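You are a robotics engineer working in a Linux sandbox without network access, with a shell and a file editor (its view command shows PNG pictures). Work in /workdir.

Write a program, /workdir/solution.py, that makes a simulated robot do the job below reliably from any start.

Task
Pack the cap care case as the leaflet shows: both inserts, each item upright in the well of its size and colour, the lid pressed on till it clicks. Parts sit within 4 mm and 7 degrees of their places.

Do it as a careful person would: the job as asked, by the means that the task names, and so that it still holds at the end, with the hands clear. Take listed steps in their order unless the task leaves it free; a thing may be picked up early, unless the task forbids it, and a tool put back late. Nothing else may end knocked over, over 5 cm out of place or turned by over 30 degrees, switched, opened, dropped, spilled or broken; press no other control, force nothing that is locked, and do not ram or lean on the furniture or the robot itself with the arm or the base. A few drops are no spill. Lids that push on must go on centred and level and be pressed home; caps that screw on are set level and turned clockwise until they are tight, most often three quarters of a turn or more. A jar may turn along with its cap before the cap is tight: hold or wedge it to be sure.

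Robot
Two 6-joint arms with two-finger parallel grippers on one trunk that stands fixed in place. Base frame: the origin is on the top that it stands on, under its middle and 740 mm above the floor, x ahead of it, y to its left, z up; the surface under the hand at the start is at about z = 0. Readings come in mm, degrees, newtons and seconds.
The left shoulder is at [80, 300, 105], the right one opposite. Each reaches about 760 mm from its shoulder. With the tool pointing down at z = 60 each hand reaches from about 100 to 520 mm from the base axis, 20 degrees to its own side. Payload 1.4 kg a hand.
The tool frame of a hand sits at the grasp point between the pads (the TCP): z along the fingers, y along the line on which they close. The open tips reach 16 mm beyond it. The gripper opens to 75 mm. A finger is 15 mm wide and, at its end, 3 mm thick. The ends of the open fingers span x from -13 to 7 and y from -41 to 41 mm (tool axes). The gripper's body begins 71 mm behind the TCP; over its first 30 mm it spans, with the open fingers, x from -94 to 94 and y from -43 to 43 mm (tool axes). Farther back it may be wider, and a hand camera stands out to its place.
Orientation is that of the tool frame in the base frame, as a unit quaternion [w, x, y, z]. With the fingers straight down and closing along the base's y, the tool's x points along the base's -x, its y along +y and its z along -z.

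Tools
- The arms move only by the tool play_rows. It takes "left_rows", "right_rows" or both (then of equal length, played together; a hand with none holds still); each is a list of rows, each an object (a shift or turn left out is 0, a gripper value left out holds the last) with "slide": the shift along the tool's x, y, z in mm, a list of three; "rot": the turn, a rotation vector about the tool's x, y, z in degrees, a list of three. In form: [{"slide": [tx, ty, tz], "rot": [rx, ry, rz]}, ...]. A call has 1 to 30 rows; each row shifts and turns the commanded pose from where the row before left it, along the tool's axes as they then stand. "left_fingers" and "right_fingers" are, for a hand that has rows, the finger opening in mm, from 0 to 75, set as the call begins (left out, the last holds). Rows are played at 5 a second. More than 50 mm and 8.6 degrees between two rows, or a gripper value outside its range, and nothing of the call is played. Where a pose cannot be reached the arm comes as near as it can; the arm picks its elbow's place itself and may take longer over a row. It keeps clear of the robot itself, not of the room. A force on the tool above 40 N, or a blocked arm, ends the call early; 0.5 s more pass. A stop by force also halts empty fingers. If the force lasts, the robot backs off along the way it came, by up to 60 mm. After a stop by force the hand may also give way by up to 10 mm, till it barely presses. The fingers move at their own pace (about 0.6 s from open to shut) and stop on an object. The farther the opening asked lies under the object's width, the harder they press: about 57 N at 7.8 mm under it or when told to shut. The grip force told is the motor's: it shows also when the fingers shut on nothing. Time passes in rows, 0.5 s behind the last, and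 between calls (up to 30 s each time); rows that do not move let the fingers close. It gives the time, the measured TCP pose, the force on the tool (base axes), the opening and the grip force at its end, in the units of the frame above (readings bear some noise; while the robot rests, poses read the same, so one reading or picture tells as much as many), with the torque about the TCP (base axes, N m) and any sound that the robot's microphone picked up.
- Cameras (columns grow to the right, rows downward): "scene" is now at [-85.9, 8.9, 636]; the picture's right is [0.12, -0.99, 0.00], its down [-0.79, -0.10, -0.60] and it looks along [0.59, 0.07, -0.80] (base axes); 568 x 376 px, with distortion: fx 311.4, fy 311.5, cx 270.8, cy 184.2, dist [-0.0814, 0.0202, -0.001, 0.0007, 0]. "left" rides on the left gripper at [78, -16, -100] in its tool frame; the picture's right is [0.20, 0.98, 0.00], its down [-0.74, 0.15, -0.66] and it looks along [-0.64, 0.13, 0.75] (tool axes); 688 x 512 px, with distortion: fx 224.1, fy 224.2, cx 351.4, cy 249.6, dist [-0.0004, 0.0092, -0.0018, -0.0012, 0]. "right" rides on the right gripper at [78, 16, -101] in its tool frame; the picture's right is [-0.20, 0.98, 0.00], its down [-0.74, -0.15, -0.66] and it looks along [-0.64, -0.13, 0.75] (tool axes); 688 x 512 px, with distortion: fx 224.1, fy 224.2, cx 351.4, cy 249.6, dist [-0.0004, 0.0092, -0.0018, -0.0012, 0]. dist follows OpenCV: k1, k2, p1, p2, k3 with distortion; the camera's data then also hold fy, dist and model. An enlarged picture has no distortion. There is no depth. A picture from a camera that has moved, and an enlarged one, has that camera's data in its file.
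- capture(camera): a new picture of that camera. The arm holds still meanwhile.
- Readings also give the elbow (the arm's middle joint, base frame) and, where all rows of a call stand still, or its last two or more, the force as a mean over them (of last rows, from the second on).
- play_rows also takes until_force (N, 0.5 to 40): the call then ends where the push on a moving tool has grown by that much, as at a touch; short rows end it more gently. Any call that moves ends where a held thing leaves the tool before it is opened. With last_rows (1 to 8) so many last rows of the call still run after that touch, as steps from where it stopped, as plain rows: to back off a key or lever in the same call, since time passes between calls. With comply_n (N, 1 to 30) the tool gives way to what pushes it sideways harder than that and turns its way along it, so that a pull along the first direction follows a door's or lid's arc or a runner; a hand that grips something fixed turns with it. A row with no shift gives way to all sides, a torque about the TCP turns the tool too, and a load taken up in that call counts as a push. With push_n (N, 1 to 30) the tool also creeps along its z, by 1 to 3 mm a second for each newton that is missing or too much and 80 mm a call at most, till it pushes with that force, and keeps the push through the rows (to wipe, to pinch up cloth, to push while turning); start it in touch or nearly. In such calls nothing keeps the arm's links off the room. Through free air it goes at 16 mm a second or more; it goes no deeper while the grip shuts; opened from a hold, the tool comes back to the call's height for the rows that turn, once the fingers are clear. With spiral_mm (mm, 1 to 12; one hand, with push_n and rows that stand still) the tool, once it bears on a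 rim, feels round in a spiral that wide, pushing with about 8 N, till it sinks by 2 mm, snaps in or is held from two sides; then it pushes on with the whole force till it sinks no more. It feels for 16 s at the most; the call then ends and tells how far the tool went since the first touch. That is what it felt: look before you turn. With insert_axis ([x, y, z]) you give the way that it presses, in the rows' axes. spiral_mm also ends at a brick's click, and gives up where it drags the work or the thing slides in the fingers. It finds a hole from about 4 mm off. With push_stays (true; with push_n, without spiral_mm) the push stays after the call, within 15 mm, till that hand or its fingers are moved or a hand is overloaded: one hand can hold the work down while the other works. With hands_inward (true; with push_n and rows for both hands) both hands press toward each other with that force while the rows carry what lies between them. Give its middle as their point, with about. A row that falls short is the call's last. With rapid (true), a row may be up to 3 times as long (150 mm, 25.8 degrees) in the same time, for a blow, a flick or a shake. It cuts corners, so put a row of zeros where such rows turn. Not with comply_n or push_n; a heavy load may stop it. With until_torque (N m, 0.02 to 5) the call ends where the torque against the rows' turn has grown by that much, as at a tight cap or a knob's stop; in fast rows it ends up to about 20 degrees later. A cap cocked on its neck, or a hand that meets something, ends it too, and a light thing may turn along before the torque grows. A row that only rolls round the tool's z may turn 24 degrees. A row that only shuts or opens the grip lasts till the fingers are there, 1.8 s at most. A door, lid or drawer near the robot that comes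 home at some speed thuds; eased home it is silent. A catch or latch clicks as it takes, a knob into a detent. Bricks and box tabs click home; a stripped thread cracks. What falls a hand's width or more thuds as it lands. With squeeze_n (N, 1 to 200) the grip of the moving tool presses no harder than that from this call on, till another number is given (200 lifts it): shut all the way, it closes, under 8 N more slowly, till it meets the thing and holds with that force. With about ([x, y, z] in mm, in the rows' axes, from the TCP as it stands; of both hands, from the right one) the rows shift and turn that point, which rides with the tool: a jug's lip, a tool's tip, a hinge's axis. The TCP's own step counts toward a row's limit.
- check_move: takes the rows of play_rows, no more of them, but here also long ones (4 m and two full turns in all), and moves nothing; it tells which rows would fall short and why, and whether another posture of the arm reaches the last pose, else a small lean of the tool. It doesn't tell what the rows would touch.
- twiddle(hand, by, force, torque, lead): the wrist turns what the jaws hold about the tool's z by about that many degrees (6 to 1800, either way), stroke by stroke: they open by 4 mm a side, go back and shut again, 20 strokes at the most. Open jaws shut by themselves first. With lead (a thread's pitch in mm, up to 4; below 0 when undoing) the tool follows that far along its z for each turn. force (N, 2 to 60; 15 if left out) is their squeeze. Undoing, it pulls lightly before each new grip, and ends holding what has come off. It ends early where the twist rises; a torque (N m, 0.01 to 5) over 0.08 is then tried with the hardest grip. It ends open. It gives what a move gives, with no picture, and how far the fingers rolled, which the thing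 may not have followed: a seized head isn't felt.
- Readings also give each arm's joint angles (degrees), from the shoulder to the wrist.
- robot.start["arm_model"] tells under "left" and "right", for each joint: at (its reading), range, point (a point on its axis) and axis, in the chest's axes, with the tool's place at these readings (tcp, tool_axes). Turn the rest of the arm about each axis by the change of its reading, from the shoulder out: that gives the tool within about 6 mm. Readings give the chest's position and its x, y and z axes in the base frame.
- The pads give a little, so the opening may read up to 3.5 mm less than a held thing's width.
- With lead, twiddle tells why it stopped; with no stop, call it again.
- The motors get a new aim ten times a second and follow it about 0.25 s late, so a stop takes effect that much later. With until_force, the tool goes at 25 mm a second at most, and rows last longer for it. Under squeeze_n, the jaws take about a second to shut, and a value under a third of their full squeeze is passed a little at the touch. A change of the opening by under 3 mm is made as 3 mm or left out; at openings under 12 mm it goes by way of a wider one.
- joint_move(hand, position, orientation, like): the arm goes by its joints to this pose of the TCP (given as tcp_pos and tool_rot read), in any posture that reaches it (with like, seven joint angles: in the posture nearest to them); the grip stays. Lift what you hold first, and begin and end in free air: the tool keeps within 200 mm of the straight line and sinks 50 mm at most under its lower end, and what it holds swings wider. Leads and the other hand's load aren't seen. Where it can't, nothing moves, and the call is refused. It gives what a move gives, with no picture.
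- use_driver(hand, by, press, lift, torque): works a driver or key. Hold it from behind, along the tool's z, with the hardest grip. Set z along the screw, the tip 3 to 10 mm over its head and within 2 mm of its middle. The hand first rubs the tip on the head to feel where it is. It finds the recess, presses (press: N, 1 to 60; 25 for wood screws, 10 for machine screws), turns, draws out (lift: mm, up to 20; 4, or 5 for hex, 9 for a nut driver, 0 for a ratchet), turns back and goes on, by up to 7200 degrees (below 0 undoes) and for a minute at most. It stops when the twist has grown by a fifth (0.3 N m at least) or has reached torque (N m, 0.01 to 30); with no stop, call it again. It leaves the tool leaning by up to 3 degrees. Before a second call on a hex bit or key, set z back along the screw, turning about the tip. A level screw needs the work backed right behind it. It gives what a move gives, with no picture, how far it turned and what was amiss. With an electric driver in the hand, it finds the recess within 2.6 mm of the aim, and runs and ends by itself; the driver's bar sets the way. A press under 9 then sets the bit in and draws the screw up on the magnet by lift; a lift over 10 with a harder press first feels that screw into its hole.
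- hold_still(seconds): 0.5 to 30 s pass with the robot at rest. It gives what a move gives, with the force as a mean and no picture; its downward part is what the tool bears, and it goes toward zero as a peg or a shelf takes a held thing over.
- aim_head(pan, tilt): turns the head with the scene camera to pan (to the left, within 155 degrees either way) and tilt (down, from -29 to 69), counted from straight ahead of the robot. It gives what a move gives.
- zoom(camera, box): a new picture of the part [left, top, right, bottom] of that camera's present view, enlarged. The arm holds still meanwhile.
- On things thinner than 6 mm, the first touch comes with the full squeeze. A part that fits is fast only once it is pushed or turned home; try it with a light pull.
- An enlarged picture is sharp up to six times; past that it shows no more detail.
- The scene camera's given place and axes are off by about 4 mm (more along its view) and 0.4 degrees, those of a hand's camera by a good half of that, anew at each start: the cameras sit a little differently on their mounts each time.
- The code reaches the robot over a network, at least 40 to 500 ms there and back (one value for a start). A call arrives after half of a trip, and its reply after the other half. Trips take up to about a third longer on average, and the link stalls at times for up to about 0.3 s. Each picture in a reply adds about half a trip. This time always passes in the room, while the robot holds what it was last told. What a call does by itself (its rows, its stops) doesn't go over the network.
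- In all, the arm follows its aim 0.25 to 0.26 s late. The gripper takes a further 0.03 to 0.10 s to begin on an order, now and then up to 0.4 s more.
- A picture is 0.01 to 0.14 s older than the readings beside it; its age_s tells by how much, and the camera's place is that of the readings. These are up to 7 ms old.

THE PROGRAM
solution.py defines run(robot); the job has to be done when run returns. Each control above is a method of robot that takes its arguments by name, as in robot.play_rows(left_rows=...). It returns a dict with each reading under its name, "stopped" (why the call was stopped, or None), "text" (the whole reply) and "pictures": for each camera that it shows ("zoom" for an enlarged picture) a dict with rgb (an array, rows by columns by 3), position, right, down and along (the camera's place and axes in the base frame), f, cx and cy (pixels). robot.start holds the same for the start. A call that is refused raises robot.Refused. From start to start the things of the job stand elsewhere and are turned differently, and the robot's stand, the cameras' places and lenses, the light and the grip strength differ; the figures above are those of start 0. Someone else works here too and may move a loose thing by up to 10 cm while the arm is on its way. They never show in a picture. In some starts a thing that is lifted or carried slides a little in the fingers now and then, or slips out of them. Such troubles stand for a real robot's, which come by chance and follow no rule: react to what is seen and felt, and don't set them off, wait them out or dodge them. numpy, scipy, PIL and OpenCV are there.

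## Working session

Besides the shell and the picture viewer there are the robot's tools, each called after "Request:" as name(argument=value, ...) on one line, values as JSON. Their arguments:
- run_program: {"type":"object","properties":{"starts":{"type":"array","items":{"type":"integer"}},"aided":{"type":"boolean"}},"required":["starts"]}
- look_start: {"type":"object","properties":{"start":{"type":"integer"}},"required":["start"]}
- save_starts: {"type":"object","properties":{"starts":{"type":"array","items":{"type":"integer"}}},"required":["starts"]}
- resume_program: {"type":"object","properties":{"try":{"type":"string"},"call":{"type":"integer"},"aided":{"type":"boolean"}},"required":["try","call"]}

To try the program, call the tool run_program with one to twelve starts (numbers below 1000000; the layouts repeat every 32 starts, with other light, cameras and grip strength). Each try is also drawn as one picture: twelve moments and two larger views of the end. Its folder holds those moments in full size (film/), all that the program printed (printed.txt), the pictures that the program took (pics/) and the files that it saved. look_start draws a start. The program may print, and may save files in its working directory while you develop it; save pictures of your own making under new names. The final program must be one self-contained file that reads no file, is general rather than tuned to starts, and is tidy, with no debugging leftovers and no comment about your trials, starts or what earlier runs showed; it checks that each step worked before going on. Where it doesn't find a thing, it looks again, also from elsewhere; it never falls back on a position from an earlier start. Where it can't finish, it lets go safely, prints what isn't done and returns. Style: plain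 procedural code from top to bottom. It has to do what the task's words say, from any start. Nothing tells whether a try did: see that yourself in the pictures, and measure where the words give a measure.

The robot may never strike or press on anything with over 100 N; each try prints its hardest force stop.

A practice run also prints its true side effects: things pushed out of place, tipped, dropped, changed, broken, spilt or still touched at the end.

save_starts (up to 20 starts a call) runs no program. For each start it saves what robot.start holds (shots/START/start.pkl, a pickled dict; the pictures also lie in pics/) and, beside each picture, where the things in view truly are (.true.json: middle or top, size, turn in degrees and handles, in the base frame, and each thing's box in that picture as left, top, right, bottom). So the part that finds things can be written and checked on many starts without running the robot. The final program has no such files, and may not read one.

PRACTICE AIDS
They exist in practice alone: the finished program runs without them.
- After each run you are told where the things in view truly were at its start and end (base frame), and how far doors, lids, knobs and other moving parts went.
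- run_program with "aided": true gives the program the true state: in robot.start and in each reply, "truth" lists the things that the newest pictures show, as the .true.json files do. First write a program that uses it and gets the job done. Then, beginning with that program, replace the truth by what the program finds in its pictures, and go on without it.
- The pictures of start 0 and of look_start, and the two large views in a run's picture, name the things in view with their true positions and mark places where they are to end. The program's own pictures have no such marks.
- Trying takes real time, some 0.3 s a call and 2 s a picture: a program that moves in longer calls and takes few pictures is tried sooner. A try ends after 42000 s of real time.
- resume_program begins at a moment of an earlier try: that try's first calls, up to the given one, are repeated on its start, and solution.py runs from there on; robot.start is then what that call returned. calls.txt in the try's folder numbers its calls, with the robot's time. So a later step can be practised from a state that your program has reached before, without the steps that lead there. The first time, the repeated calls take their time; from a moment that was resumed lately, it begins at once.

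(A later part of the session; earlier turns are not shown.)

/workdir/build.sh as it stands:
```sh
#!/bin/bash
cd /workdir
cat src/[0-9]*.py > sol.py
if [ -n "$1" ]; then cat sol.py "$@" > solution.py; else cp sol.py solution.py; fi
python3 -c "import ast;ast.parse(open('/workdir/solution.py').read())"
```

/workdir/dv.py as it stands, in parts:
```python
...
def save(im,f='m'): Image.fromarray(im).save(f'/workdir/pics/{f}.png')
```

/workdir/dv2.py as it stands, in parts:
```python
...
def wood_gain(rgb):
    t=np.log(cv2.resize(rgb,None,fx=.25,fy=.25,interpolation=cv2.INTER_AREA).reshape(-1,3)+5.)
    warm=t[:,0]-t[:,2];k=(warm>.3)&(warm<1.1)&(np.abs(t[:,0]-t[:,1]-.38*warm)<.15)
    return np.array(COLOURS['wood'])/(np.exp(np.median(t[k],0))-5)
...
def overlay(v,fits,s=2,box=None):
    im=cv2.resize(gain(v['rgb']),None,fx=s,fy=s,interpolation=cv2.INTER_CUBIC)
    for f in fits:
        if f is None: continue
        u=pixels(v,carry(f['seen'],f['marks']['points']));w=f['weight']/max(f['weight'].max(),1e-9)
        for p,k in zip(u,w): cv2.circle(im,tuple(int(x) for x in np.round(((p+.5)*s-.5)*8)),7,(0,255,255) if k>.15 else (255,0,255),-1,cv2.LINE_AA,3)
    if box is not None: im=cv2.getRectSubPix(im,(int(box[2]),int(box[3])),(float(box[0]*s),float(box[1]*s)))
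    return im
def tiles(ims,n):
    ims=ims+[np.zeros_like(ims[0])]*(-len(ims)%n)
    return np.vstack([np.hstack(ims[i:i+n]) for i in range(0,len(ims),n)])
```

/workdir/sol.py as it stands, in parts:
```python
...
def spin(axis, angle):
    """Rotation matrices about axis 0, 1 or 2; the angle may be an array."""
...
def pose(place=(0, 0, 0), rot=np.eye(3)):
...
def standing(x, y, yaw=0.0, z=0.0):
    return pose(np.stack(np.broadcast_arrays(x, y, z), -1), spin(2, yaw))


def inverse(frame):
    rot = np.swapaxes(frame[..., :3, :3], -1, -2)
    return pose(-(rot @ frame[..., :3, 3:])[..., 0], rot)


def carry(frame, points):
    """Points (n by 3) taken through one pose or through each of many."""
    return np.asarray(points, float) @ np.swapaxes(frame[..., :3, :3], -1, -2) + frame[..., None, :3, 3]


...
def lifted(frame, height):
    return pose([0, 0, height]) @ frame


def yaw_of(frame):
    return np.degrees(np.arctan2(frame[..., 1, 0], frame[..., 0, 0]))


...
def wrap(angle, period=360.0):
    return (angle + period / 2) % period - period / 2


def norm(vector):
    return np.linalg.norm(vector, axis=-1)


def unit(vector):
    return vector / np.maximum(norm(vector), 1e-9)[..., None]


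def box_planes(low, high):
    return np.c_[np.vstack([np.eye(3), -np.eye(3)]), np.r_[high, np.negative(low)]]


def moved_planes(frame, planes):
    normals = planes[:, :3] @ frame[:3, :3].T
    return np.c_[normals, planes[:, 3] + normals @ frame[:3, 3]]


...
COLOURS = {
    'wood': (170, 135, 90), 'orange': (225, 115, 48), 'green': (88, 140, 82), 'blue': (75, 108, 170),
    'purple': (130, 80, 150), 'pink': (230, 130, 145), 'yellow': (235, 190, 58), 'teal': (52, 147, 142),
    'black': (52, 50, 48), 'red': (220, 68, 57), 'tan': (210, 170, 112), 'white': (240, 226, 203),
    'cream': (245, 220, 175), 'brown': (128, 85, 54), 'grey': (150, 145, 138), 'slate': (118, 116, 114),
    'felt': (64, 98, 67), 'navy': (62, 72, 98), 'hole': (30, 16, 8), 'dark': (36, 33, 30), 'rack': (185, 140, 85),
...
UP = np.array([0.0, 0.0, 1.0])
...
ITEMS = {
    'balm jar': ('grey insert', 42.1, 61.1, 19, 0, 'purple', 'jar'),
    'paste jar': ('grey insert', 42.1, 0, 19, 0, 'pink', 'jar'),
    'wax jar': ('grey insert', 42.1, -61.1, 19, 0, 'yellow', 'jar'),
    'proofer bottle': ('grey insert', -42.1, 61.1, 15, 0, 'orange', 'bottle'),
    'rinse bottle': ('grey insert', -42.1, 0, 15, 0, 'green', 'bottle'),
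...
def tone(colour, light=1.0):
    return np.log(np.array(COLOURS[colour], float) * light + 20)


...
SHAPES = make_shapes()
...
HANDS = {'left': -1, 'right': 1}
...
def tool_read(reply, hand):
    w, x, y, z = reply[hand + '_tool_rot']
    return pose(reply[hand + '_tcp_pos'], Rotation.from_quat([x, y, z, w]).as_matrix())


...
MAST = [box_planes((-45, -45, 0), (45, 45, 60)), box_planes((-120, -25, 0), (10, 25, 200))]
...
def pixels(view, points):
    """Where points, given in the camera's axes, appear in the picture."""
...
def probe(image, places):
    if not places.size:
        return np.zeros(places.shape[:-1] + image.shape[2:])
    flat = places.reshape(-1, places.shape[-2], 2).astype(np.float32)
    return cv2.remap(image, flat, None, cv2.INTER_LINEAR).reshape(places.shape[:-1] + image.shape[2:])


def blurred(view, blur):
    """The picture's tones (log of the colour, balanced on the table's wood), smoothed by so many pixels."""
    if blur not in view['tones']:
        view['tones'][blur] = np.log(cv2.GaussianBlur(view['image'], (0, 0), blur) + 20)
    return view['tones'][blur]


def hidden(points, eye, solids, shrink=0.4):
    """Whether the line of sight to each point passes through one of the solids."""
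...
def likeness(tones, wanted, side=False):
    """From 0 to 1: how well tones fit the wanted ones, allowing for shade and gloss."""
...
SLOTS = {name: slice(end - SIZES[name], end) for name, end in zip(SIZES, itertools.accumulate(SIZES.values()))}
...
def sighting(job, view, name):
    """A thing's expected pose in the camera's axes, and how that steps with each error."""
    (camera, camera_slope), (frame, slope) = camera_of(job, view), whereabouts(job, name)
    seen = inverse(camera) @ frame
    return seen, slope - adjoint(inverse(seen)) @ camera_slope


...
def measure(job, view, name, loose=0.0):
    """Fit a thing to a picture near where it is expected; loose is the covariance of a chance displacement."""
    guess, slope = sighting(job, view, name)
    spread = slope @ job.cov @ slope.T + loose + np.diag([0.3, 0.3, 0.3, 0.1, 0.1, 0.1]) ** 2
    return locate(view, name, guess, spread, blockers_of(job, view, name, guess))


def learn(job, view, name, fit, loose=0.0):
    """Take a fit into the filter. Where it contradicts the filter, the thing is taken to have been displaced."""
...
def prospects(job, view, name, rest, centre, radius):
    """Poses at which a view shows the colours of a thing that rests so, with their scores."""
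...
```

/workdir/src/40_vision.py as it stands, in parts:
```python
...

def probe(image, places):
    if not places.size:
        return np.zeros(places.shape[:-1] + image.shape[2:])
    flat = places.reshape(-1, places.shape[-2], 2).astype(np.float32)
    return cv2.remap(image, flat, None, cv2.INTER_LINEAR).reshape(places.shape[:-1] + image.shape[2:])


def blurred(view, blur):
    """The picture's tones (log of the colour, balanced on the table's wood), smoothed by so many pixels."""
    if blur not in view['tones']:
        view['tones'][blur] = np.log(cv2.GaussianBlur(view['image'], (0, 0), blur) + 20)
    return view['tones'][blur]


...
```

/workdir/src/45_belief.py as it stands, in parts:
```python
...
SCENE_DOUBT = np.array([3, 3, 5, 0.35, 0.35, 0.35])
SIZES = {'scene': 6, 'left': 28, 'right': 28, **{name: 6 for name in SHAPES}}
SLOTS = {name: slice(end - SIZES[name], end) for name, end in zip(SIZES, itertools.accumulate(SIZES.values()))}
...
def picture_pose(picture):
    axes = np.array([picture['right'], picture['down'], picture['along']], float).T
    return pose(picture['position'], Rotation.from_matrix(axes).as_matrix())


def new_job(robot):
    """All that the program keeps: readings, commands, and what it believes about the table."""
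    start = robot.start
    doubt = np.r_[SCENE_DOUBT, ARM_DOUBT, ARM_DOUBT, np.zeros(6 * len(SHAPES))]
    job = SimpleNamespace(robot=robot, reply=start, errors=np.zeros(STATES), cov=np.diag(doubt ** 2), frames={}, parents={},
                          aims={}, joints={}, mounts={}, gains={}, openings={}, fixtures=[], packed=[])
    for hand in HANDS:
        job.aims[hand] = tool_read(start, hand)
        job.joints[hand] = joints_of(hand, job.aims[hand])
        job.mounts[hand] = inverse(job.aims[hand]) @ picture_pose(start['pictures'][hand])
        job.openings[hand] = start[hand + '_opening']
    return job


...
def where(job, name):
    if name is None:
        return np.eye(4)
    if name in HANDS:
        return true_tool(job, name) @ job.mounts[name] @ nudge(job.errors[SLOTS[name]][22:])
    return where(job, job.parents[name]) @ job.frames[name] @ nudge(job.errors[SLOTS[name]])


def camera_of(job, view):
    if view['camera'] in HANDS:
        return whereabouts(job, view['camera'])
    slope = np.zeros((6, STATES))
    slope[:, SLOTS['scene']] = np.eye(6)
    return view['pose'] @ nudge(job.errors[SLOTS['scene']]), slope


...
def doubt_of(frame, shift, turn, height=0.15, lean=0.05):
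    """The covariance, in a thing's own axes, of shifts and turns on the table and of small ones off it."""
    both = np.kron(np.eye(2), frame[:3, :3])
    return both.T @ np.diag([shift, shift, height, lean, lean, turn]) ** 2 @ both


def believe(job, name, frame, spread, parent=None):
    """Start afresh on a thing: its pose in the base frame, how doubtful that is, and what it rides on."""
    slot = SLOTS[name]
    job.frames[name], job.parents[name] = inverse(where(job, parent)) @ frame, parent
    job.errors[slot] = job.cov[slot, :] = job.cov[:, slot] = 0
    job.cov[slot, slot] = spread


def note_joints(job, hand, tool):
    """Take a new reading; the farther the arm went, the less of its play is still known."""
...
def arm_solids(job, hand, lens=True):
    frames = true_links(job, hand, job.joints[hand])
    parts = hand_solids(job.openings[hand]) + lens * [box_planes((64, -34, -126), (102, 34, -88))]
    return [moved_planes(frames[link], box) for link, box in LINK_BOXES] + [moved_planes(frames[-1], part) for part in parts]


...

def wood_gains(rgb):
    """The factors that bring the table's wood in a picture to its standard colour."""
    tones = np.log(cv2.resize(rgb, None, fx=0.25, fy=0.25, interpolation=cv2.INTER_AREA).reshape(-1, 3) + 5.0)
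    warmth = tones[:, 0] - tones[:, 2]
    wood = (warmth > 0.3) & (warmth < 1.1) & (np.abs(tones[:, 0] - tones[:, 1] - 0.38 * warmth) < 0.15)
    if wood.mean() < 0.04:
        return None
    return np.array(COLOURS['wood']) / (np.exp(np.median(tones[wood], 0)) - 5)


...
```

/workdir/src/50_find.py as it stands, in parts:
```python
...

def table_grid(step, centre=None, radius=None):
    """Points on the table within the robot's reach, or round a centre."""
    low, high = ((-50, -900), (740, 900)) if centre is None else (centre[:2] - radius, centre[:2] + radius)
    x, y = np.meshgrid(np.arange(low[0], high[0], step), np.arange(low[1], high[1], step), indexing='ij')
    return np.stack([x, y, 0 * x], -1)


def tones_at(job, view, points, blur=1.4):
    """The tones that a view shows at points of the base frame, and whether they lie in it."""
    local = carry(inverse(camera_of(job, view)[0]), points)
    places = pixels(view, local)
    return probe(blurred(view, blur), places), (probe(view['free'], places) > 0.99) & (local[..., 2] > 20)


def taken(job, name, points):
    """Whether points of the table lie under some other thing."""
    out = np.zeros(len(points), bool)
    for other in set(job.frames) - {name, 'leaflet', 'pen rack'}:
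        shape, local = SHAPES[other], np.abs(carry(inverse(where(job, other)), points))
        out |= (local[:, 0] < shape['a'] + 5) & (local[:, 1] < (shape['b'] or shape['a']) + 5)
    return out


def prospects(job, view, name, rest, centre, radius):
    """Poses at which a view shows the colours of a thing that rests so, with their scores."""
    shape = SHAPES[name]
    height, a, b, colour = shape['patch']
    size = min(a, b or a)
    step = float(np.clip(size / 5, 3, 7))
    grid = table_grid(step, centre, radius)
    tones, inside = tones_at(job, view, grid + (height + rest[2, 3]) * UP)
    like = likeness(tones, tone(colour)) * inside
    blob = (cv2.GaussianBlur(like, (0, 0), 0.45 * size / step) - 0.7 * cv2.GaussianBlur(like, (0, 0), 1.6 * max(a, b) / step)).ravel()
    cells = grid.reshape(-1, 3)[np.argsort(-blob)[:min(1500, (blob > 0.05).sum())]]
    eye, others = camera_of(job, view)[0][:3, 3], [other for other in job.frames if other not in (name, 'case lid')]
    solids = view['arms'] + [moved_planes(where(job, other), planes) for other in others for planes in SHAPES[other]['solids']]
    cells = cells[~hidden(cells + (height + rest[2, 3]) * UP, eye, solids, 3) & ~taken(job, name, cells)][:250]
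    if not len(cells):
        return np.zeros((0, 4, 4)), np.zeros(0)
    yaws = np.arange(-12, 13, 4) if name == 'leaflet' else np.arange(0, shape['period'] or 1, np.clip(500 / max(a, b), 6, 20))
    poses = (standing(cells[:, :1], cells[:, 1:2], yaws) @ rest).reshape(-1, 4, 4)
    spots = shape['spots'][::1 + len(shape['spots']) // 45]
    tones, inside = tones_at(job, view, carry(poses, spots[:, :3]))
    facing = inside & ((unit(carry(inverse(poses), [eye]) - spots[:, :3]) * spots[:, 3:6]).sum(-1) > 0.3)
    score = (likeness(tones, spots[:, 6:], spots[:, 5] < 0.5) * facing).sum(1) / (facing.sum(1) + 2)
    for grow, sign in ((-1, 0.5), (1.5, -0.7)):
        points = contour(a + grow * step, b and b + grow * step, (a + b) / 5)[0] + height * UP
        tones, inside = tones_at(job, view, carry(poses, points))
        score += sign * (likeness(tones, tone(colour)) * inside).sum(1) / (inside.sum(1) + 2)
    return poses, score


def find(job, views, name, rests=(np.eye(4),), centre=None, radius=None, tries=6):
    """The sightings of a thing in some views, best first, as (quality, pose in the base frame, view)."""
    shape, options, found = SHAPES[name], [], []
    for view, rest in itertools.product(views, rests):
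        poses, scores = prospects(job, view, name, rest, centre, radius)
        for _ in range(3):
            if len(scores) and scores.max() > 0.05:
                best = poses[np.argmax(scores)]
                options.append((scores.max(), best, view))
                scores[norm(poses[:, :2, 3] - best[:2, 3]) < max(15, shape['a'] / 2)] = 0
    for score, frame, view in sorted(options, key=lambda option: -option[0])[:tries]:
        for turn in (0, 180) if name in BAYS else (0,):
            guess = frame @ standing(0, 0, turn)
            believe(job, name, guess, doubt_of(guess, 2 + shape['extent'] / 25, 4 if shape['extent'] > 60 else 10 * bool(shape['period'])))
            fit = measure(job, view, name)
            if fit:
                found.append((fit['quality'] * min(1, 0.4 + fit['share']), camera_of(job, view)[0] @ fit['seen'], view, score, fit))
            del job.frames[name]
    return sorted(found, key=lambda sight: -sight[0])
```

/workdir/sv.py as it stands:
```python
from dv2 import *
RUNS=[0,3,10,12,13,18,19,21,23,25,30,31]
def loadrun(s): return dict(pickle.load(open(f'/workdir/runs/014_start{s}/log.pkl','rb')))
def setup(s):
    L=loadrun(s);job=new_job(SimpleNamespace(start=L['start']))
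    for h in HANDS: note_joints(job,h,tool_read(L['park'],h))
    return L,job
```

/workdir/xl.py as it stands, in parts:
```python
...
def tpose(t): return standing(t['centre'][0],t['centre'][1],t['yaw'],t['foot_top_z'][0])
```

```bash
cd /workdir
python3 - <<'EOF'
s=open('/workdir/src/45_belief.py').read()
a=s.index("def wood_gains")
s=s[:a]+'''def table_grid(step, centre=None, radius=None):
    """Points on the table within the robot's reach, or round a centre."""
    low, high = ((-50, -900), (740, 900)) if centre is None else (centre[:2] - radius, centre[:2] + radius)
    x, y = np.meshgrid(np.arange(low[0], high[0], step), np.arange(low[1], high[1], step), indexing='ij')
    return np.stack([x, y, 0 * x], -1)


def solids_of(job, names):
    return [moved_planes(where(job, name), planes) for name in names for planes in SHAPES[name]['solids']]


def shown(job, view, points):
    """Where points of the base frame appear in a view, and whether they lie within it."""
    local = carry(inverse(camera_of(job, view)[0]), points)
    places = pixels(view, local)
    return places, (probe(view['free'], places) > 0.99) & (local[..., 2] > 20)


def bare_points(job, view, points):
    """Which of these points of the table a view shows with nothing known in the way, and where."""
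    places, inside = shown(job, view, points)
    solids = view['arms'] + job.walls + solids_of(job, job.frames)
    if 'care case' in job.frames:
        solids.append(moved_planes(where(job, 'care case'), box_planes((-153, -98, 0), (153, 98, 18))))
    inside[inside] = ~hidden(points[inside] + UP, camera_of(job, view)[0][:3, 3], solids, -4)
    return places, inside


def wood_gains(job, view):
    """The factors that bring the table's wood in a view to its standard colour, where enough of it shows."""
    points = table_grid(11).reshape(-1, 3)
    points = points[(points[:, 0] > 0) & (points[:, 0] < 620) & (np.abs(points[:, 1] - 60) < (900 if job.walls else 490))]
    places, bare = bare_points(job, view, points)
    tones = np.log(probe(view['rgb'], places[bare]) + 5.0)
    warmth = tones[:, 0] - tones[:, 2]
    wood = (warmth > 0.25) & (warmth < 1.2) & (np.abs(tones[:, 0] - tones[:, 1] - 0.38 * warmth) < 0.15)
    if wood.sum() < 40:
        return None
    return np.array(COLOURS['wood']) / (np.exp(np.median(tones[wood], 0)) - 5)


def view_of(job, camera, picture):
    """A picture made ready for matching."""
    view = {key: picture[key] for key in ('f', 'fy', 'cx', 'cy', 'dist', 'rgb') if key in picture}
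    view.update(camera=camera, pose=picture_pose(picture), tones={})
    if camera in HANDS:
        note_joints(job, camera, view['pose'] @ inverse(job.mounts[camera]))
    view['free'] = np.pad(np.ones(np.subtract(picture['rgb'].shape[:2], 6), np.float32), 3)
    view['arms'] = arm_solids(job, 'left', camera != 'left') + arm_solids(job, 'right', camera != 'right') + MAST
    gains = wood_gains(job, view)
    if gains is not None:
        job.gains[camera] = gains
    view['image'] = (picture['rgb'] * job.gains.get(camera, 1.0)).astype(np.float32)
    view['smooth'] = cv2.GaussianBlur(view['image'], (0, 0), 0.7)
    return view


def look_all(job, camera):
    return view_of(job, camera, job.robot.capture(camera=camera)['pictures'][camera])


def enlarge(job, camera, place, power):
    """A view of the camera's picture round a place in it, enlarged so many times."""
    size = np.array(job.robot.start['pictures'][camera]['rgb'].shape[1::-1], float)
    half = size / 2 / np.clip(power, 1.02, 6)
    middle = np.clip(place, half, size - half)
    reply = job.robot.zoom(camera=camera, box=[*(middle - half).tolist(), *(middle + half).tolist()])
    return view_of(job, camera, reply['pictures']['zoom'])


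def look(job, camera, point, radius):
    """A view that shows so many mm round a point; the head turns to it."""
    lens = job.robot.start['pictures'][camera]
    if camera in HANDS:
        frame = where(job, camera)
    else:
        toward = point - HEAD
        pan = np.degrees(np.arctan2(toward[1], toward[0]))
        tilt = min(68.0, np.degrees(np.arctan2(-toward[2], norm(toward[:2]))) + 2)
        job.robot.aim_head(pan=float(pan), tilt=float(tilt))
        frame = pose(HEAD, spin(2, pan) @ spin(1, tilt)) @ HEAD_CAMERA
    local = carry(inverse(frame), [point])[0]
    return enlarge(job, camera, pixels(lens, local), len(lens['rgb']) / 2 * local[2] / (lens['f'] * radius))


'''
s=s.replace("fixtures=[], packed=[])","walls=[], packed=[])")
s=s.replace("SIZES = {","HEAD, HEAD_CAMERA = np.array([-160.0, 0.0, 694.0]), pose([91, 0, 25], [[0, 0, 1], [-1, 0, 0], [0, -1, 0]])\nSIZES = {")
open('/workdir/src/45_belief.py','w').write(s)

s=open('/workdir/src/50_find.py').read()
a=s.index("def table_grid");b=s.index("def taken")
s=s[:a]+'''def tones_at(job, view, points, blur=1.4):
    """The tones that a view shows at points of the base frame, and whether they lie in it."""
    places, inside = shown(job, view, points)
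    return probe(blurred(view, blur), places), inside


'''+s[b:]
s=s.replace("""    eye, others = camera_of(job, view)[0][:3, 3], [other for other in job.frames if other not in (name, 'case lid')]
    solids = view['arms'] + [moved_planes(where(job, other), planes) for other in others for planes in SHAPES[other]['solids']]
""","""    eye = camera_of(job, view)[0][:3, 3]
    solids = view['arms'] + job.walls + solids_of(job, set(job.frames) - {name, 'case lid'})
""")
open('/workdir/src/50_find.py','w').write(s)
EOF
cat > h4.py <<'EOF'
from sv import *
import matplotlib;matplotlib.use('Agg');import matplotlib.pyplot as plt
EOF
python3 h4.py; cat > h4.py <<'EOF'
from sv import *
for s in RUNS:
    L,job=setup(s);V=[view_of(job,'scene',r['pictures']['zoom']) for k,r in L.items() if k.startswith('tile')]
    for n,t in L['truth'].items():
        if n in SHAPES: believe(job,n,tpose(t),doubt_of(tpose(t),1,1))
    grid=table_grid(5,np.array([400,0,0]),1000)[110:290];P=grid.reshape(-1,3);seen=np.zeros(len(P));wood=seen.copy()
    for v in V:
        pl,b=bare_points(job,v,P);seen[b]+=1;wood[b]+=likeness(probe(blurred(v,1.4),pl[b]),tone('wood'),True)
    seen=seen.reshape(grid.shape[:2]);wood=wood.reshape(seen.shape)
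    xs,ys=grid[:,0,0],grid[0,:,1];k=(xs>50)&(xs<620)
    py=wood[k].sum(0)/np.maximum(seen[k].sum(0),1);k=np.abs(ys)<430;px=wood[:,k].sum(1)/np.maximum(seen[:,k].sum(1),1)
    st=lambda p:np.convolve(p,np.r_[-np.ones(6),np.ones(6)]/6,'same')
    i=np.argmax(st(px)[10:-10])+10;j=np.argmax(st(py[::-1])[10:-10])+10;l=np.argmax(st(py)[10:-10])+10
    g=L['truth']['green insert'];print(s,'back',xs[i],st(px)[i].round(2),px[i-4:i+4],'right',ys[::-1][j],st(py[::-1])[j].round(2),py[::-1][j-4:j+4],'left',ys[l],st(py)[l].round(2),'green',g['centre'][:2],[v for v in np.round(job.gains['scene'],2)])
EOF
./build.sh; python3 h4.py
```

```text
Traceback (most recent call last):
  File "/workdir/h4.py", line 2, in <module>
    import matplotlib;matplotlib.use('Agg');import matplotlib.pyplot as plt
    ^^^^^^^^^^^^^^^^^
ModuleNotFoundError: No module named 'matplotlib'
Traceback (most recent call last):
  File "/workdir/h4.py", line 8, in <module>
    pl,b=bare_points(job,v,P);seen[b]+=1;wood[b]+=likeness(probe(blurred(v,1.4),pl[b]),tone('wood'),True)
         ~~~~~~~~~~~^^^^^^^^^
  File "/workdir/sol.py", line 876, in bare_points
    places, inside = shown(job, view, points)
                     ~~~~~^^^^^^^^^^^^^^^^^^^
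  File "/workdir/sol.py", line 871, in shown
    return places, (probe(view['free'], places) > 0.99) & (local[..., 2] > 20)
                    ~~~~~^^^^^^^^^^^^^^^^^^^^^^
  File "/workdir/sol.py", line 502, in probe
    return cv2.remap(image, flat, None, cv2.INTER_LINEAR).reshape(places.shape[:-1] + image.shape[2:])
           ~~~~~~~~~^^^^^^^^^^^^^^^^^^^^^^^^^^^^^^^^^^^^^
cv2.error: OpenCV(4.12.0) /io/opencv/modules/imgproc/src/imgwarp.cpp:1713: error: (-215:Assertion failed) dst.cols < SHRT_MAX && dst.rows < SHRT_MAX && src.cols < SHRT_MAX && src.rows < SHRT_MAX in function 'remap'
```

```bash
cd /workdir && python3 - <<'EOF'
s=open('/workdir/src/40_vision.py').read()
a=s.index("def probe");b=s.index("def blurred")
s=s[:a]+'''def probe(image, places):
    """The image's values at places between its pixels."""
    count = places.size // 2
    flat = np.zeros((count // 256 + 1, 256, 2), np.float32)
    flat.reshape(-1, 2)[:count] = places.reshape(-1, 2)
    values = cv2.remap(image, flat, None, cv2.INTER_LINEAR).reshape((-1,) + image.shape[2:])
    return values[:count].reshape(places.shape[:-1] + image.shape[2:])


'''+s[b:]
open('/workdir/src/40_vision.py','w').write(s)
EOF
./build.sh; python3 h4.py
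```

```text
0 back 550 0.29 [0.94 0.87 0.81 0.74 0.69 0.63 0.58 0.57] right -440 0.44 [0.94 0.93 0.91 0.88 0.68 0.34 0.38 0.47] left 930 0.2 green [548.0, -349.0] [np.float64(1.26), np.float64(1.19), np.float64(1.03)]
3 back 480 0.17 [0.89 0.86 0.83 0.81 0.78 0.75 0.72 0.68] right -745 0.48 [0.87 0.84 0.8  0.75 0.6  0.36 0.25 0.27] left 945 0.56 green [510.0, -650.0] [np.float64(1.01), np.float64(0.96), np.float64(0.88)]
10 back 535 0.3 [0.96 0.95 0.86 0.78 0.72 0.69 0.64 0.57] right -435 0.43 [0.96 0.95 0.92 0.89 0.72 0.41 0.38 0.49] left 945 0.33 green [546.0, -335.0] [np.float64(1.08), np.float64(1.09), np.float64(1.01)]
12 back 530 0.16 [0.93 0.92 0.91 0.87 0.81 0.78 0.78 0.75] right -820 0.77 [0.8  0.77 0.71 0.67 0.   0.   0.   0.  ] left 945 0.77 green [509.0, -756.0] [np.float64(1.0), np.float64(0.9), np.float64(0.78)]
13 back 540 0.2 [0.94 0.93 0.88 0.79 0.76 0.73 0.72 0.68] right -755 0.5 [0.83 0.79 0.74 0.64 0.35 0.2  0.22 0.28] left 945 0.46 green [590.0, -660.0] [np.float64(1.42), np.float64(1.31), np.float64(1.11)]
18 back 540 0.31 [0.97 0.95 0.84 0.77 0.67 0.66 0.63 0.55] right -440 0.48 [0.95 0.94 0.92 0.88 0.59 0.3  0.39 0.45] left -270 0.18 green [510.0, -350.0] [np.float64(1.36), np.float64(1.31), np.float64(1.25)]
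19 back 555 0.25 [0.89 0.84 0.8  0.73 0.69 0.64 0.61 0.57] right -545 0.45 [0.9  0.88 0.85 0.74 0.57 0.34 0.32 0.38] left 940 0.65 green [487.0, -455.0] [np.float64(1.19), np.float64(1.11), np.float64(0.99)]
21 back 735 0.19 [0.69 0.67 0.67 0.67 0.64 0.53 0.42 0.43] right -840 0.59 [0.82 0.77 0.75 0.65 0.49 0.   0.   0.2 ] left 945 0.69 green [536.0, -751.0] [np.float64(1.34), np.float64(1.32), np.float64(1.2)]
23 back 530 0.25 [0.97 0.96 0.89 0.79 0.75 0.72 0.71 0.65] right -545 0.43 [0.92 0.91 0.89 0.84 0.66 0.46 0.36 0.41] left 945 0.75 green [539.0, -451.0] [np.float64(1.39), np.float64(1.29), np.float64(1.12)]
25 back 740 0.18 [0.61 0.6  0.6  0.59 0.55 0.43 0.36 0.39] right -815 0.71 [0.74 0.71 0.69 0.53 0.   0.   0.   0.  ] left 945 0.71 green [510.0, -750.0] [np.float64(1.1), np.float64(1.08), np.float64(1.01)]
30 back 545 0.31 [0.96 0.94 0.84 0.75 0.66 0.65 0.63 0.55] right -440 0.4 [0.89 0.89 0.88 0.83 0.6  0.3  0.4  0.5 ] left 945 0.34 green [617.0, -346.0] [np.float64(1.08), np.float64(0.99), np.float64(0.9)]
31 back 525 0.25 [0.94 0.98 0.97 0.9  0.74 0.73 0.72 0.71] right -545 0.45 [0.88 0.86 0.83 0.7  0.33 0.31 0.37 0.42] left 945 0.53 green [510.0, -450.0] [np.float64(1.42), np.float64(1.48), np.float64(1.43)]
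```

```bash
cd /workdir && cat >> src/50_find.py <<'EOF'
def wood_map(job, views, grid):
    """For points of the table: above zero where the views show wood, below where they show something else."""
    points = grid.reshape(-1, 3)
    score, count = np.zeros(len(points)), np.zeros(len(points))
    for view in views:
        places, bare = bare_points(job, view, points)
        tones = probe(blurred(view, 1.4), places[bare])
        warmth = tones[:, 0] - tones[:, 2]
        score[bare] += np.clip(np.minimum(warmth - 0.39, 0.17 - np.abs(tones[:, 0] - tones[:, 1] - 0.38 * warmth)) / 0.08, -1, 1)
        count[bare] += 1
    return (score / np.maximum(count, 1)).reshape(grid.shape[:-1])


def find_walls(job, views):
    """The walls stand where the table's wood ends, ahead and to either side."""
    grid = table_grid(5, np.array([0, 0, 0]), 1000)[200:]
    score, xs, ys = wood_map(job, views, grid), grid[:, 0, 0], grid[0, :, 1]
    back = xs[np.argmax(np.cumsum(score[:, np.abs(ys) < 430].sum(1)))]
    across = score[xs < back].sum(0)
    right, left = ys[::-1][np.argmax(np.cumsum(across[::-1]))], ys[np.argmax(np.cumsum(across))]
    job.walls = [box_planes((back, -1500, -50), (1500, 1500, 1000)), box_planes((-500, -1500, -50), (1500, right, 1000)),
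                 box_planes((-500, left, -50), (1500, 1500, 1000))]
    return back, right, left


def label_side(job, views):
    """Above zero if the case's label is on the side taken for its front, below if on the other, zero if not seen."""
    frame, best, verdict = where(job, 'care case'), 2.0, 0.0
    solids = solids_of(job, set(job.frames) - {'care case'})
    xs = np.r_[np.linspace(-48, 48, 25), np.linspace(-140, -70, 12), np.linspace(70, 140, 12)]
    for view, side in itertools.product(views, (1, -1)):
        eye = camera_of(job, view)[0][:3, 3]
        points = carry(frame, [(x, -side * 98.5, z) for z in (6, 9, 12) for x in xs])
        places, inside = shown(job, view, points)
        inside &= ~hidden(points, eye, solids + view['arms'] + solids_of(job, ['care case']), 0)
        light = probe(blurred(view, 0.8), places)[:, 0]
        label = np.abs(np.tile(xs, 3)) < 60
        along, up = unit(places[24] - places[0]), places[2 * len(xs) + 12] - places[12]
        height = 2 * abs(along[0] * up[1] - along[1] * up[0])
        if min((inside & label).sum(), (inside & ~label).sum()) > 20 and height > best:
            best, verdict = height, side * (np.percentile(light[inside & label], 75) - np.percentile(light[inside & ~label], 75) - 0.4)
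    return verdict


def settle(job, name, frame):
    """Believe that a thing rests on the table about where it was seen."""
    believe(job, name, frame, doubt_of(frame, 5, 3))


def observe(job, view, names, least=0.5):
    """Refine what is believed of these things from a view; gives those that it confirmed."""
    confirmed = []
    for name in names:
        fit = measure(job, view, name) if in_sight(job, view, name) else None
        if fit and fit['quality'] > least and fit['share'] > 0.3:
            learn(job, view, name, fit, doubt_of(where(job, name), 2, 2))
            confirmed.append(name)
    return confirmed


def in_sight(job, view, name):
    return name in job.frames and shown(job, view, carry(where(job, name), [SHAPES[name]['middle']]))[1][0]


EOF
python3 - <<'EOF'
s=open('/workdir/src/50_find.py').read()
s=s.replace("options.append((scores.max(), best, view))","options.append((scores.max(), best, view, rest))")
s=s.replace("for score, frame, view in sorted(options","for score, frame, view, rest in sorted(options")
s=s.replace("""                found.append((fit['quality'] * min(1, 0.4 + fit['share']), camera_of(job, view)[0] @ fit['seen'], view, score, fit))""",
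"""                seen = camera_of(job, view)[0] @ fit['seen'] @ inverse(rest)
                frame_seen = standing(seen[0, 3], seen[1, 3], yaw_of(seen)) @ rest
                found.append((fit['quality'] * min(1, 0.4 + fit['share']), frame_seen, view, score, fit))""")
open('/workdir/src/50_find.py','w').write(s)
EOF
cat > h5.py <<'EOF'
from sv import *
names=['care case','case lid','grey insert','green insert','leaflet']+[n for n in ITEMS if 'black' not in n]+['black fabric pen']
def terr(job,T):
    E=np.array([where(job,n)[:2,3]-T[n]['centre'][:2] for n in ITEMS if n in T and n in job.frames]);return f'mean {E.mean(0)} max {norm(E-E.mean(0)).max():.1f}'
for s in [int(a) for a in sys.argv[1:]] or RUNS:
    L,job=setup(s);V=[view_of(job,'scene',r['pictures']['zoom']) for k,r in L.items() if k.startswith('tile')]
    T=L['truth'];print('== start',s);t0=time.time()
    for n in names:
        c=np.mean([where(job,p)[:3,3] for p in job.frames if p.endswith('pen')],0) if 'black' in n else None
        F=find(job,V,n,[lifted(np.eye(4),4.*n.endswith('pen'))],c,100)
        if not F or F[0][0]<.53: print(n,'NONE',F and F[0][0]);continue
        settle(job,n,F[0][1])
    t1=time.time()
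    for v in V: observe(job,v,[n for n in names if n!='leaflet'])
    print('t',round(t1-t0,1),round(time.time()-t1,1),terr(job,T),'walls',find_walls(job,V),'lid',where(job,'case lid')[:2,3],yaw_of(where(job,'case lid')))
    H=[]
    for h in HANDS:
        for i in (0,1):
            t=time.time();v=view_of(job,h,L[f'{h}{i}']['pictures'][h]);H.append(v);out=[]
            for n in [n for n in names[5:11]+names[11:16]+names[:4]+names[16:] if in_sight(job,v,n)]:
                g=sighting(job,v,n)[0];f=measure(job,v,n)
                if f and f['quality']>.5 and f['share']>.3: su=learn(job,v,n,f,doubt_of(where(job,n),2,2));out.append(f'{n[:7]} q{f["quality"]:.2f} d{norm(pixels(v,g[:3,3])-pixels(v,f["seen"][:3,3])):.1f} s{su:.0f}')
                elif f: out.append(f'({n[:7]} q{f["quality"]:.2f} sh{f["share"]:.1f})')
            print(' ',h,i,round(time.time()-t,1),'|'.join(out))
        note_joints(job,h,tool_read(L[h+'park'],h));print('  err',job.errors[SLOTS[h]][:16])
    print(terr(job,T),'label',label_side(job,V),label_side(job,H),'want',np.cos(np.radians(yaw_of(where(job,'care case'))-T['care case']['yaw'])).round())
EOF
./build.sh; python3 h5.py 0 13
```

```text
== start 0
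t 14.9 1.0 mean [-0.22  2.12] max 2.4 walls (np.int64(740), np.int64(-435), np.int64(995)) lid [543.02 558.35] 119.71289601036727
  left 0 0.3 balm ja q0.71 d4.6 s0|paste j q0.68 d1.5 s1|wax jar q0.73 d0.9 s1|proofer q0.75 d0.1 s0|rinse b q0.67 d0.1 s0|care ca q0.70 d1.4 s15|case li q0.60 d0.2 s3|(grey in q0.36 sh0.9)
  left 1 0.4 rinse b q0.70 d2.9 s1|wash bo q0.65 d1.7 s1|(lint re q0.49 sh0.5)|suede e q0.83 d0.7 s3|care ca q0.69 d0.6 s5|(grey in q0.33 sh0.8)|(green i q0.21 sh1.0)|(teal fa q0.40 sh0.6)|(purple  q0.47 sh0.6)|(red fab q0.49 sh1.0)|(black f q0.49 sh0.6)
  err [-0.04 -0.36  0.2   0.66 -1.1  -0.74 -0.    0.01  0.01  0.01  1.33  2.12  0.08  0.09  0.06  0.01]
  right 0 0.3 lint re q0.88 d22.9 s2|(grey in q0.49 sh0.9)|(green i q0.41 sh1.0)|teal fa q0.57 d2.3 s2|purple  q0.68 d0.4 s1|red fab q0.70 d0.4 s1|black f q0.61 d0.1 s0
  right 1 0.5 (balm ja q0.45 sh0.9)|wax jar q0.57 d3.4 s5|rinse b q0.54 d0.3 s1|lint re q0.78 d2.0 s3|stain s q0.60 d0.2 s1|sweatba q0.71 d0.3 s1|suede e q0.86 d0.3 s2|care ca q0.80 d0.2 s2|case li q0.61 d0.1 s1|(grey in q0.49 sh1.0)|green i q0.57 d1.2 s4|teal fa q0.54 d0.2 s0|purple  q0.61 d0.1 s0|red fab q0.69 d0.0 s0|black f q0.58 d0.1 s0
  err [ 0.32  0.33  1.25 -2.16 -1.65  2.98  0.01  0.03 -0.04 -0.04 -1.21 -5.08 -1.11 -0.21 -0.45  0.01]
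mean [-0.09  2.19] max 2.6 label -0.3800703 0.0 want -1.0
== start 13
green insert NONE 0.11331180561013358
leaflet NONE 0.42502241353098996
t 12.5 0.7 mean [-1.96 -4.19] max 5.0 walls (np.int64(530), np.int64(-745), np.int64(995)) lid [546.48 324.59] 99.66451529829989
  left 0 0.2 paste j q0.68 d4.2 s0|wax jar q0.54 d4.5 s3|proofer q0.72 d0.6 s5|case li q0.59 d0.7 s8
  left 1 0.4 balm ja q0.68 d4.7 s4|paste j q0.68 d2.9 s3|wax jar q0.68 d0.8 s5|proofer q0.68 d0.6 s5|rinse b q0.69 d0.3 s1|wash bo q0.60 d0.2 s1|felt br q0.73 d0.2 s1|sweatba q0.52 d0.2 s1|(suede e q0.44 sh0.8)|care ca q0.74 d0.2 s3|case li q0.57 d1.1 s8|(grey in q0.21 sh0.9)|teal fa q0.53 d0.2 s1|(purple  q0.48 sh1.0)|(red fab q0.33 sh1.0)|(black f q0.43 sh1.0)
  err [ 0.9   0.69  0.03 -1.03  1.71  0.78  0.    0.   -0.01 -0.16  0.58 -1.49 -0.28 -0.13 -0.3  -0.08]
  right 0 0.4 rinse b q0.72 d32.9 s4|lint re q0.71 d11.6 s1|stain s q0.71 d0.4 s1|felt br q0.80 d0.4 s4|sweatba q0.83 d0.3 s2|suede e q0.88 d0.0 s0|care ca q0.68 d1.6 s45|(grey in q0.40 sh0.8)|teal fa q0.59 d0.3 s1|purple  q0.59 d0.2 s1|red fab q0.59 d0.2 s1|black f q0.60 d0.0 s0
  right 1 0.2 balm ja q0.64 d2.7 s2|paste j q0.59 d2.1 s9|wax jar q0.76 d0.2 s0|proofer q0.77 d0.1 s0|rinse b q0.69 d0.3 s1|wash bo q0.62 d0.0 s0|care ca q0.66 d0.2 s1|case li q0.58 d0.2 s2
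  err [-0.49 -0.88  0.56 -0.42 -1.01 -5.31 -0.01  0.01  0.   -0.09 -4.86  1.   -0.65 -0.25 -0.64 -0.07]
mean [-1.51 -4.16] max 4.8 label 0.45524588 0.0 want 1.0
```

```bash
cd /workdir && cat > h6.py <<'EOF'
from sv import *
for s in (13,12,30,25):
  L,job=setup(s);print(s)
  for k,r in L.items():
    if not k.startswith('tile'): continue
    v=view_of(job,'scene',r['pictures']['zoom']);print(k,wood_gains(job,v),wood_gain(v['rgb']))
EOF
python3 h6.py
```

```text
13
tile66 -0.22 [1.13 1.04 0.89] [1.2  1.11 0.97]
tile66 0.22 [1.23 1.12 0.96] [1.3  1.19 1.  ]
tile22 -0.22 [1.16 1.08 0.95] [1.18 1.11 0.97]
tile22 0.22 [1.24 1.15 0.99] [1.31 1.21 1.02]
tile-22 -0.22 [1.26 1.18 1.06] [1.42 1.32 1.17]
tile-22 0.22 [1.31 1.21 1.03] [1.38 1.27 1.08]
tile-66 -0.22 [1.42 1.34 1.18] [1.63 1.53 1.41]
tile-66 0.22 [1.42 1.31 1.11] [1.47 1.35 1.15]
12
tile66 -0.22 [0.82 0.73 0.62] [0.88 0.8  0.7 ]
tile66 0.22 [0.88 0.78 0.65] [0.96 0.87 0.74]
tile22 -0.22 [0.84 0.77 0.66] [0.86 0.79 0.68]
tile22 0.22 [0.88 0.79 0.67] [0.96 0.87 0.74]
tile-22 -0.22 [0.89 0.81 0.71] [0.98 0.89 0.79]
tile-22 0.22 [0.92 0.83 0.7 ] [0.99 0.9  0.78]
tile-66 -0.22 [1.04 0.94 0.81] [1.12 1.03 0.93]
tile-66 0.22 [1.   0.9  0.78] [1.08 0.99 0.85]
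30
tile66 -0.22 [0.86 0.78 0.71] [0.88 0.8  0.73]
tile66 0.22 [0.94 0.85 0.75] [0.99 0.89 0.8 ]
tile22 -0.22 [0.9  0.82 0.74] [0.91 0.83 0.75]
tile22 0.22 [0.95 0.85 0.77] [0.99 0.9  0.82]
tile-22 -0.22 [1.15 1.05 0.99] [1.15 1.05 1.  ]
tile-22 0.22 [1.01 0.91 0.83] [1.04 0.94 0.87]
tile-66 -0.22 [1.18 1.09 1.03] [1.18 1.1  1.05]
tile-66 0.22 [1.08 0.99 0.9 ] [1.11 1.02 0.94]
25
tile66 -0.22 [0.93 0.89 0.84] [0.99 0.97 0.94]
tile66 0.22 [1.01 0.97 0.91] [1.07 1.04 0.97]
tile22 -0.22 [0.97 0.94 0.9 ] [0.99 0.96 0.92]
tile22 0.22 [1.01 0.97 0.91] [1.06 1.03 0.96]
tile-22 -0.22 [1.02 0.99 0.96] [1.11 1.1  1.05]
tile-22 0.22 [1.04 1.01 0.94] [1.08 1.05 0.98]
tile-66 -0.22 [1.11 1.09 1.01] [1.26 1.26 1.23]
tile-66 0.22 [1.1  1.08 1.01] [1.13 1.11 1.05]
```

```bash
cd /workdir && cat > h6.py <<'EOF'
from sv import *
L,job=setup(13);V=[view_of(job,'scene',r['pictures']['zoom']) for k,r in L.items() if k.startswith('tile')];T=L['truth']
for n in ('care case','grey insert'): settle(job,n,tpose(T[n]))
ims=[]
for n,fr in (('green insert',tpose(T['green insert'])),('leaflet',standing(549,-275))):
  for v in V:
    P,S=prospects(job,v,n,np.eye(4),None,None)
    if len(S): b=P[np.argmax(S)];print(n,S.max().round(2),b[:2,3]-fr[:2,3],wrap(yaw_of(b)-yaw_of(fr)).round(),'near',S[(norm(P[:,:2,3]-fr[:2,3])<8)&(np.abs(wrap(yaw_of(P)-yaw_of(fr)))<5)].max(initial=0).round(2))
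  for F in find(job,V,n): print('  ',round(F[0],2),F[1][:2,3]-fr[:2,3],wrap(yaw_of(F[1])-yaw_of(fr)).round(),round(F[3],2))
  settle(job,n,fr)
  for v in V:
    if in_sight(job,v,n): f=measure(job,v,n);print('true',f['quality'],f['support'],f['colour'],f['share']);ims.append(overlay(v,[f],1.5)[:560,:850])
save(tiles(ims,2))
EOF
python3 h6.py
```

```text
green insert 0.32 [-633. 1475.] -103.0 near 0.0
green insert 0.38 [-598. 1083.] -133.0 near 0.0
green insert 0.38 [130. 600.] 17.0 near 0.0
green insert 0.4 [-633.  698.] -1.0 near 0.0
green insert 0.26 [ 18. -79.] -85.0 near 0.11
green insert 0.37 [-633.  705.] 11.0 near 0.0
green insert 0.29 [-3. -9.] -1.0 near 0.18
green insert 0.27 [-458.  551.] 53.0 near 0.0
   0.11 [-13.7  562.08] 9.0 0.35
   0.11 [130.35 591.12] 20.0 0.38
   0.1 [ 25.   585.88] -0.0 0.34
   0.09 [ -8.75 560.9 ] -173.0 0.35
   0.09 [146.69 609.93] -164.0 0.38
   0.08 [ 25.3  580.79] -175.0 0.34
   0.03 [-569.82 1078.68] 48.0 0.38
   0.02 [-633.33  695.69] -4.0 0.4
   0.02 [-604.13 1076.74] -131.0 0.38
   0.02 [-644.37  720.14] -170.0 0.37
   0.02 [-636.78  702.91] 178.0 0.4
   0.01 [-637.19  693.45] 5.0 0.37
true 0.4908225526232189 0.8798148432568248 0.31121924888546243 1.0
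true 0.5514659357039201 0.9014640169072501 0.374231715220954 0.7065573770491803
leaflet 0.46 [-506.6  620.2] -8.0 near 0.0
leaflet 0.67 [-484.6  510.2] -8.0 near 0.0
leaflet 0.59 [ 12.6 180.2] -4.0 near 0.0
leaflet 0.69 [-484.6  505.8] -4.0 near 0.0
leaflet 0.65 [ 179.8 -233.4] -12.0 near 0.0
leaflet 0.6 [-489.    30.6] 0.0 near 0.0
leaflet 0.53 [ 100.6 -479.8] -12.0 near 0.0
leaflet 0.65 [-493.4   35. ] 4.0 near 0.0
   0.43 [  9.84 159.95] -0.0 0.62
   0.25 [ 146.46 -238.36] -5.0 0.65
   0.24 [-504.28   33.46] -1.0 0.65
   0.17 [-492.49  526.22] -0.0 0.67
   0.17 [-500.41   30.4 ] -3.0 0.6
   0.15 [-496.27  507.06] -0.0 0.69
true 0.4993321955273683 0.5385946651849213 0.8595181330184719 0.6
```

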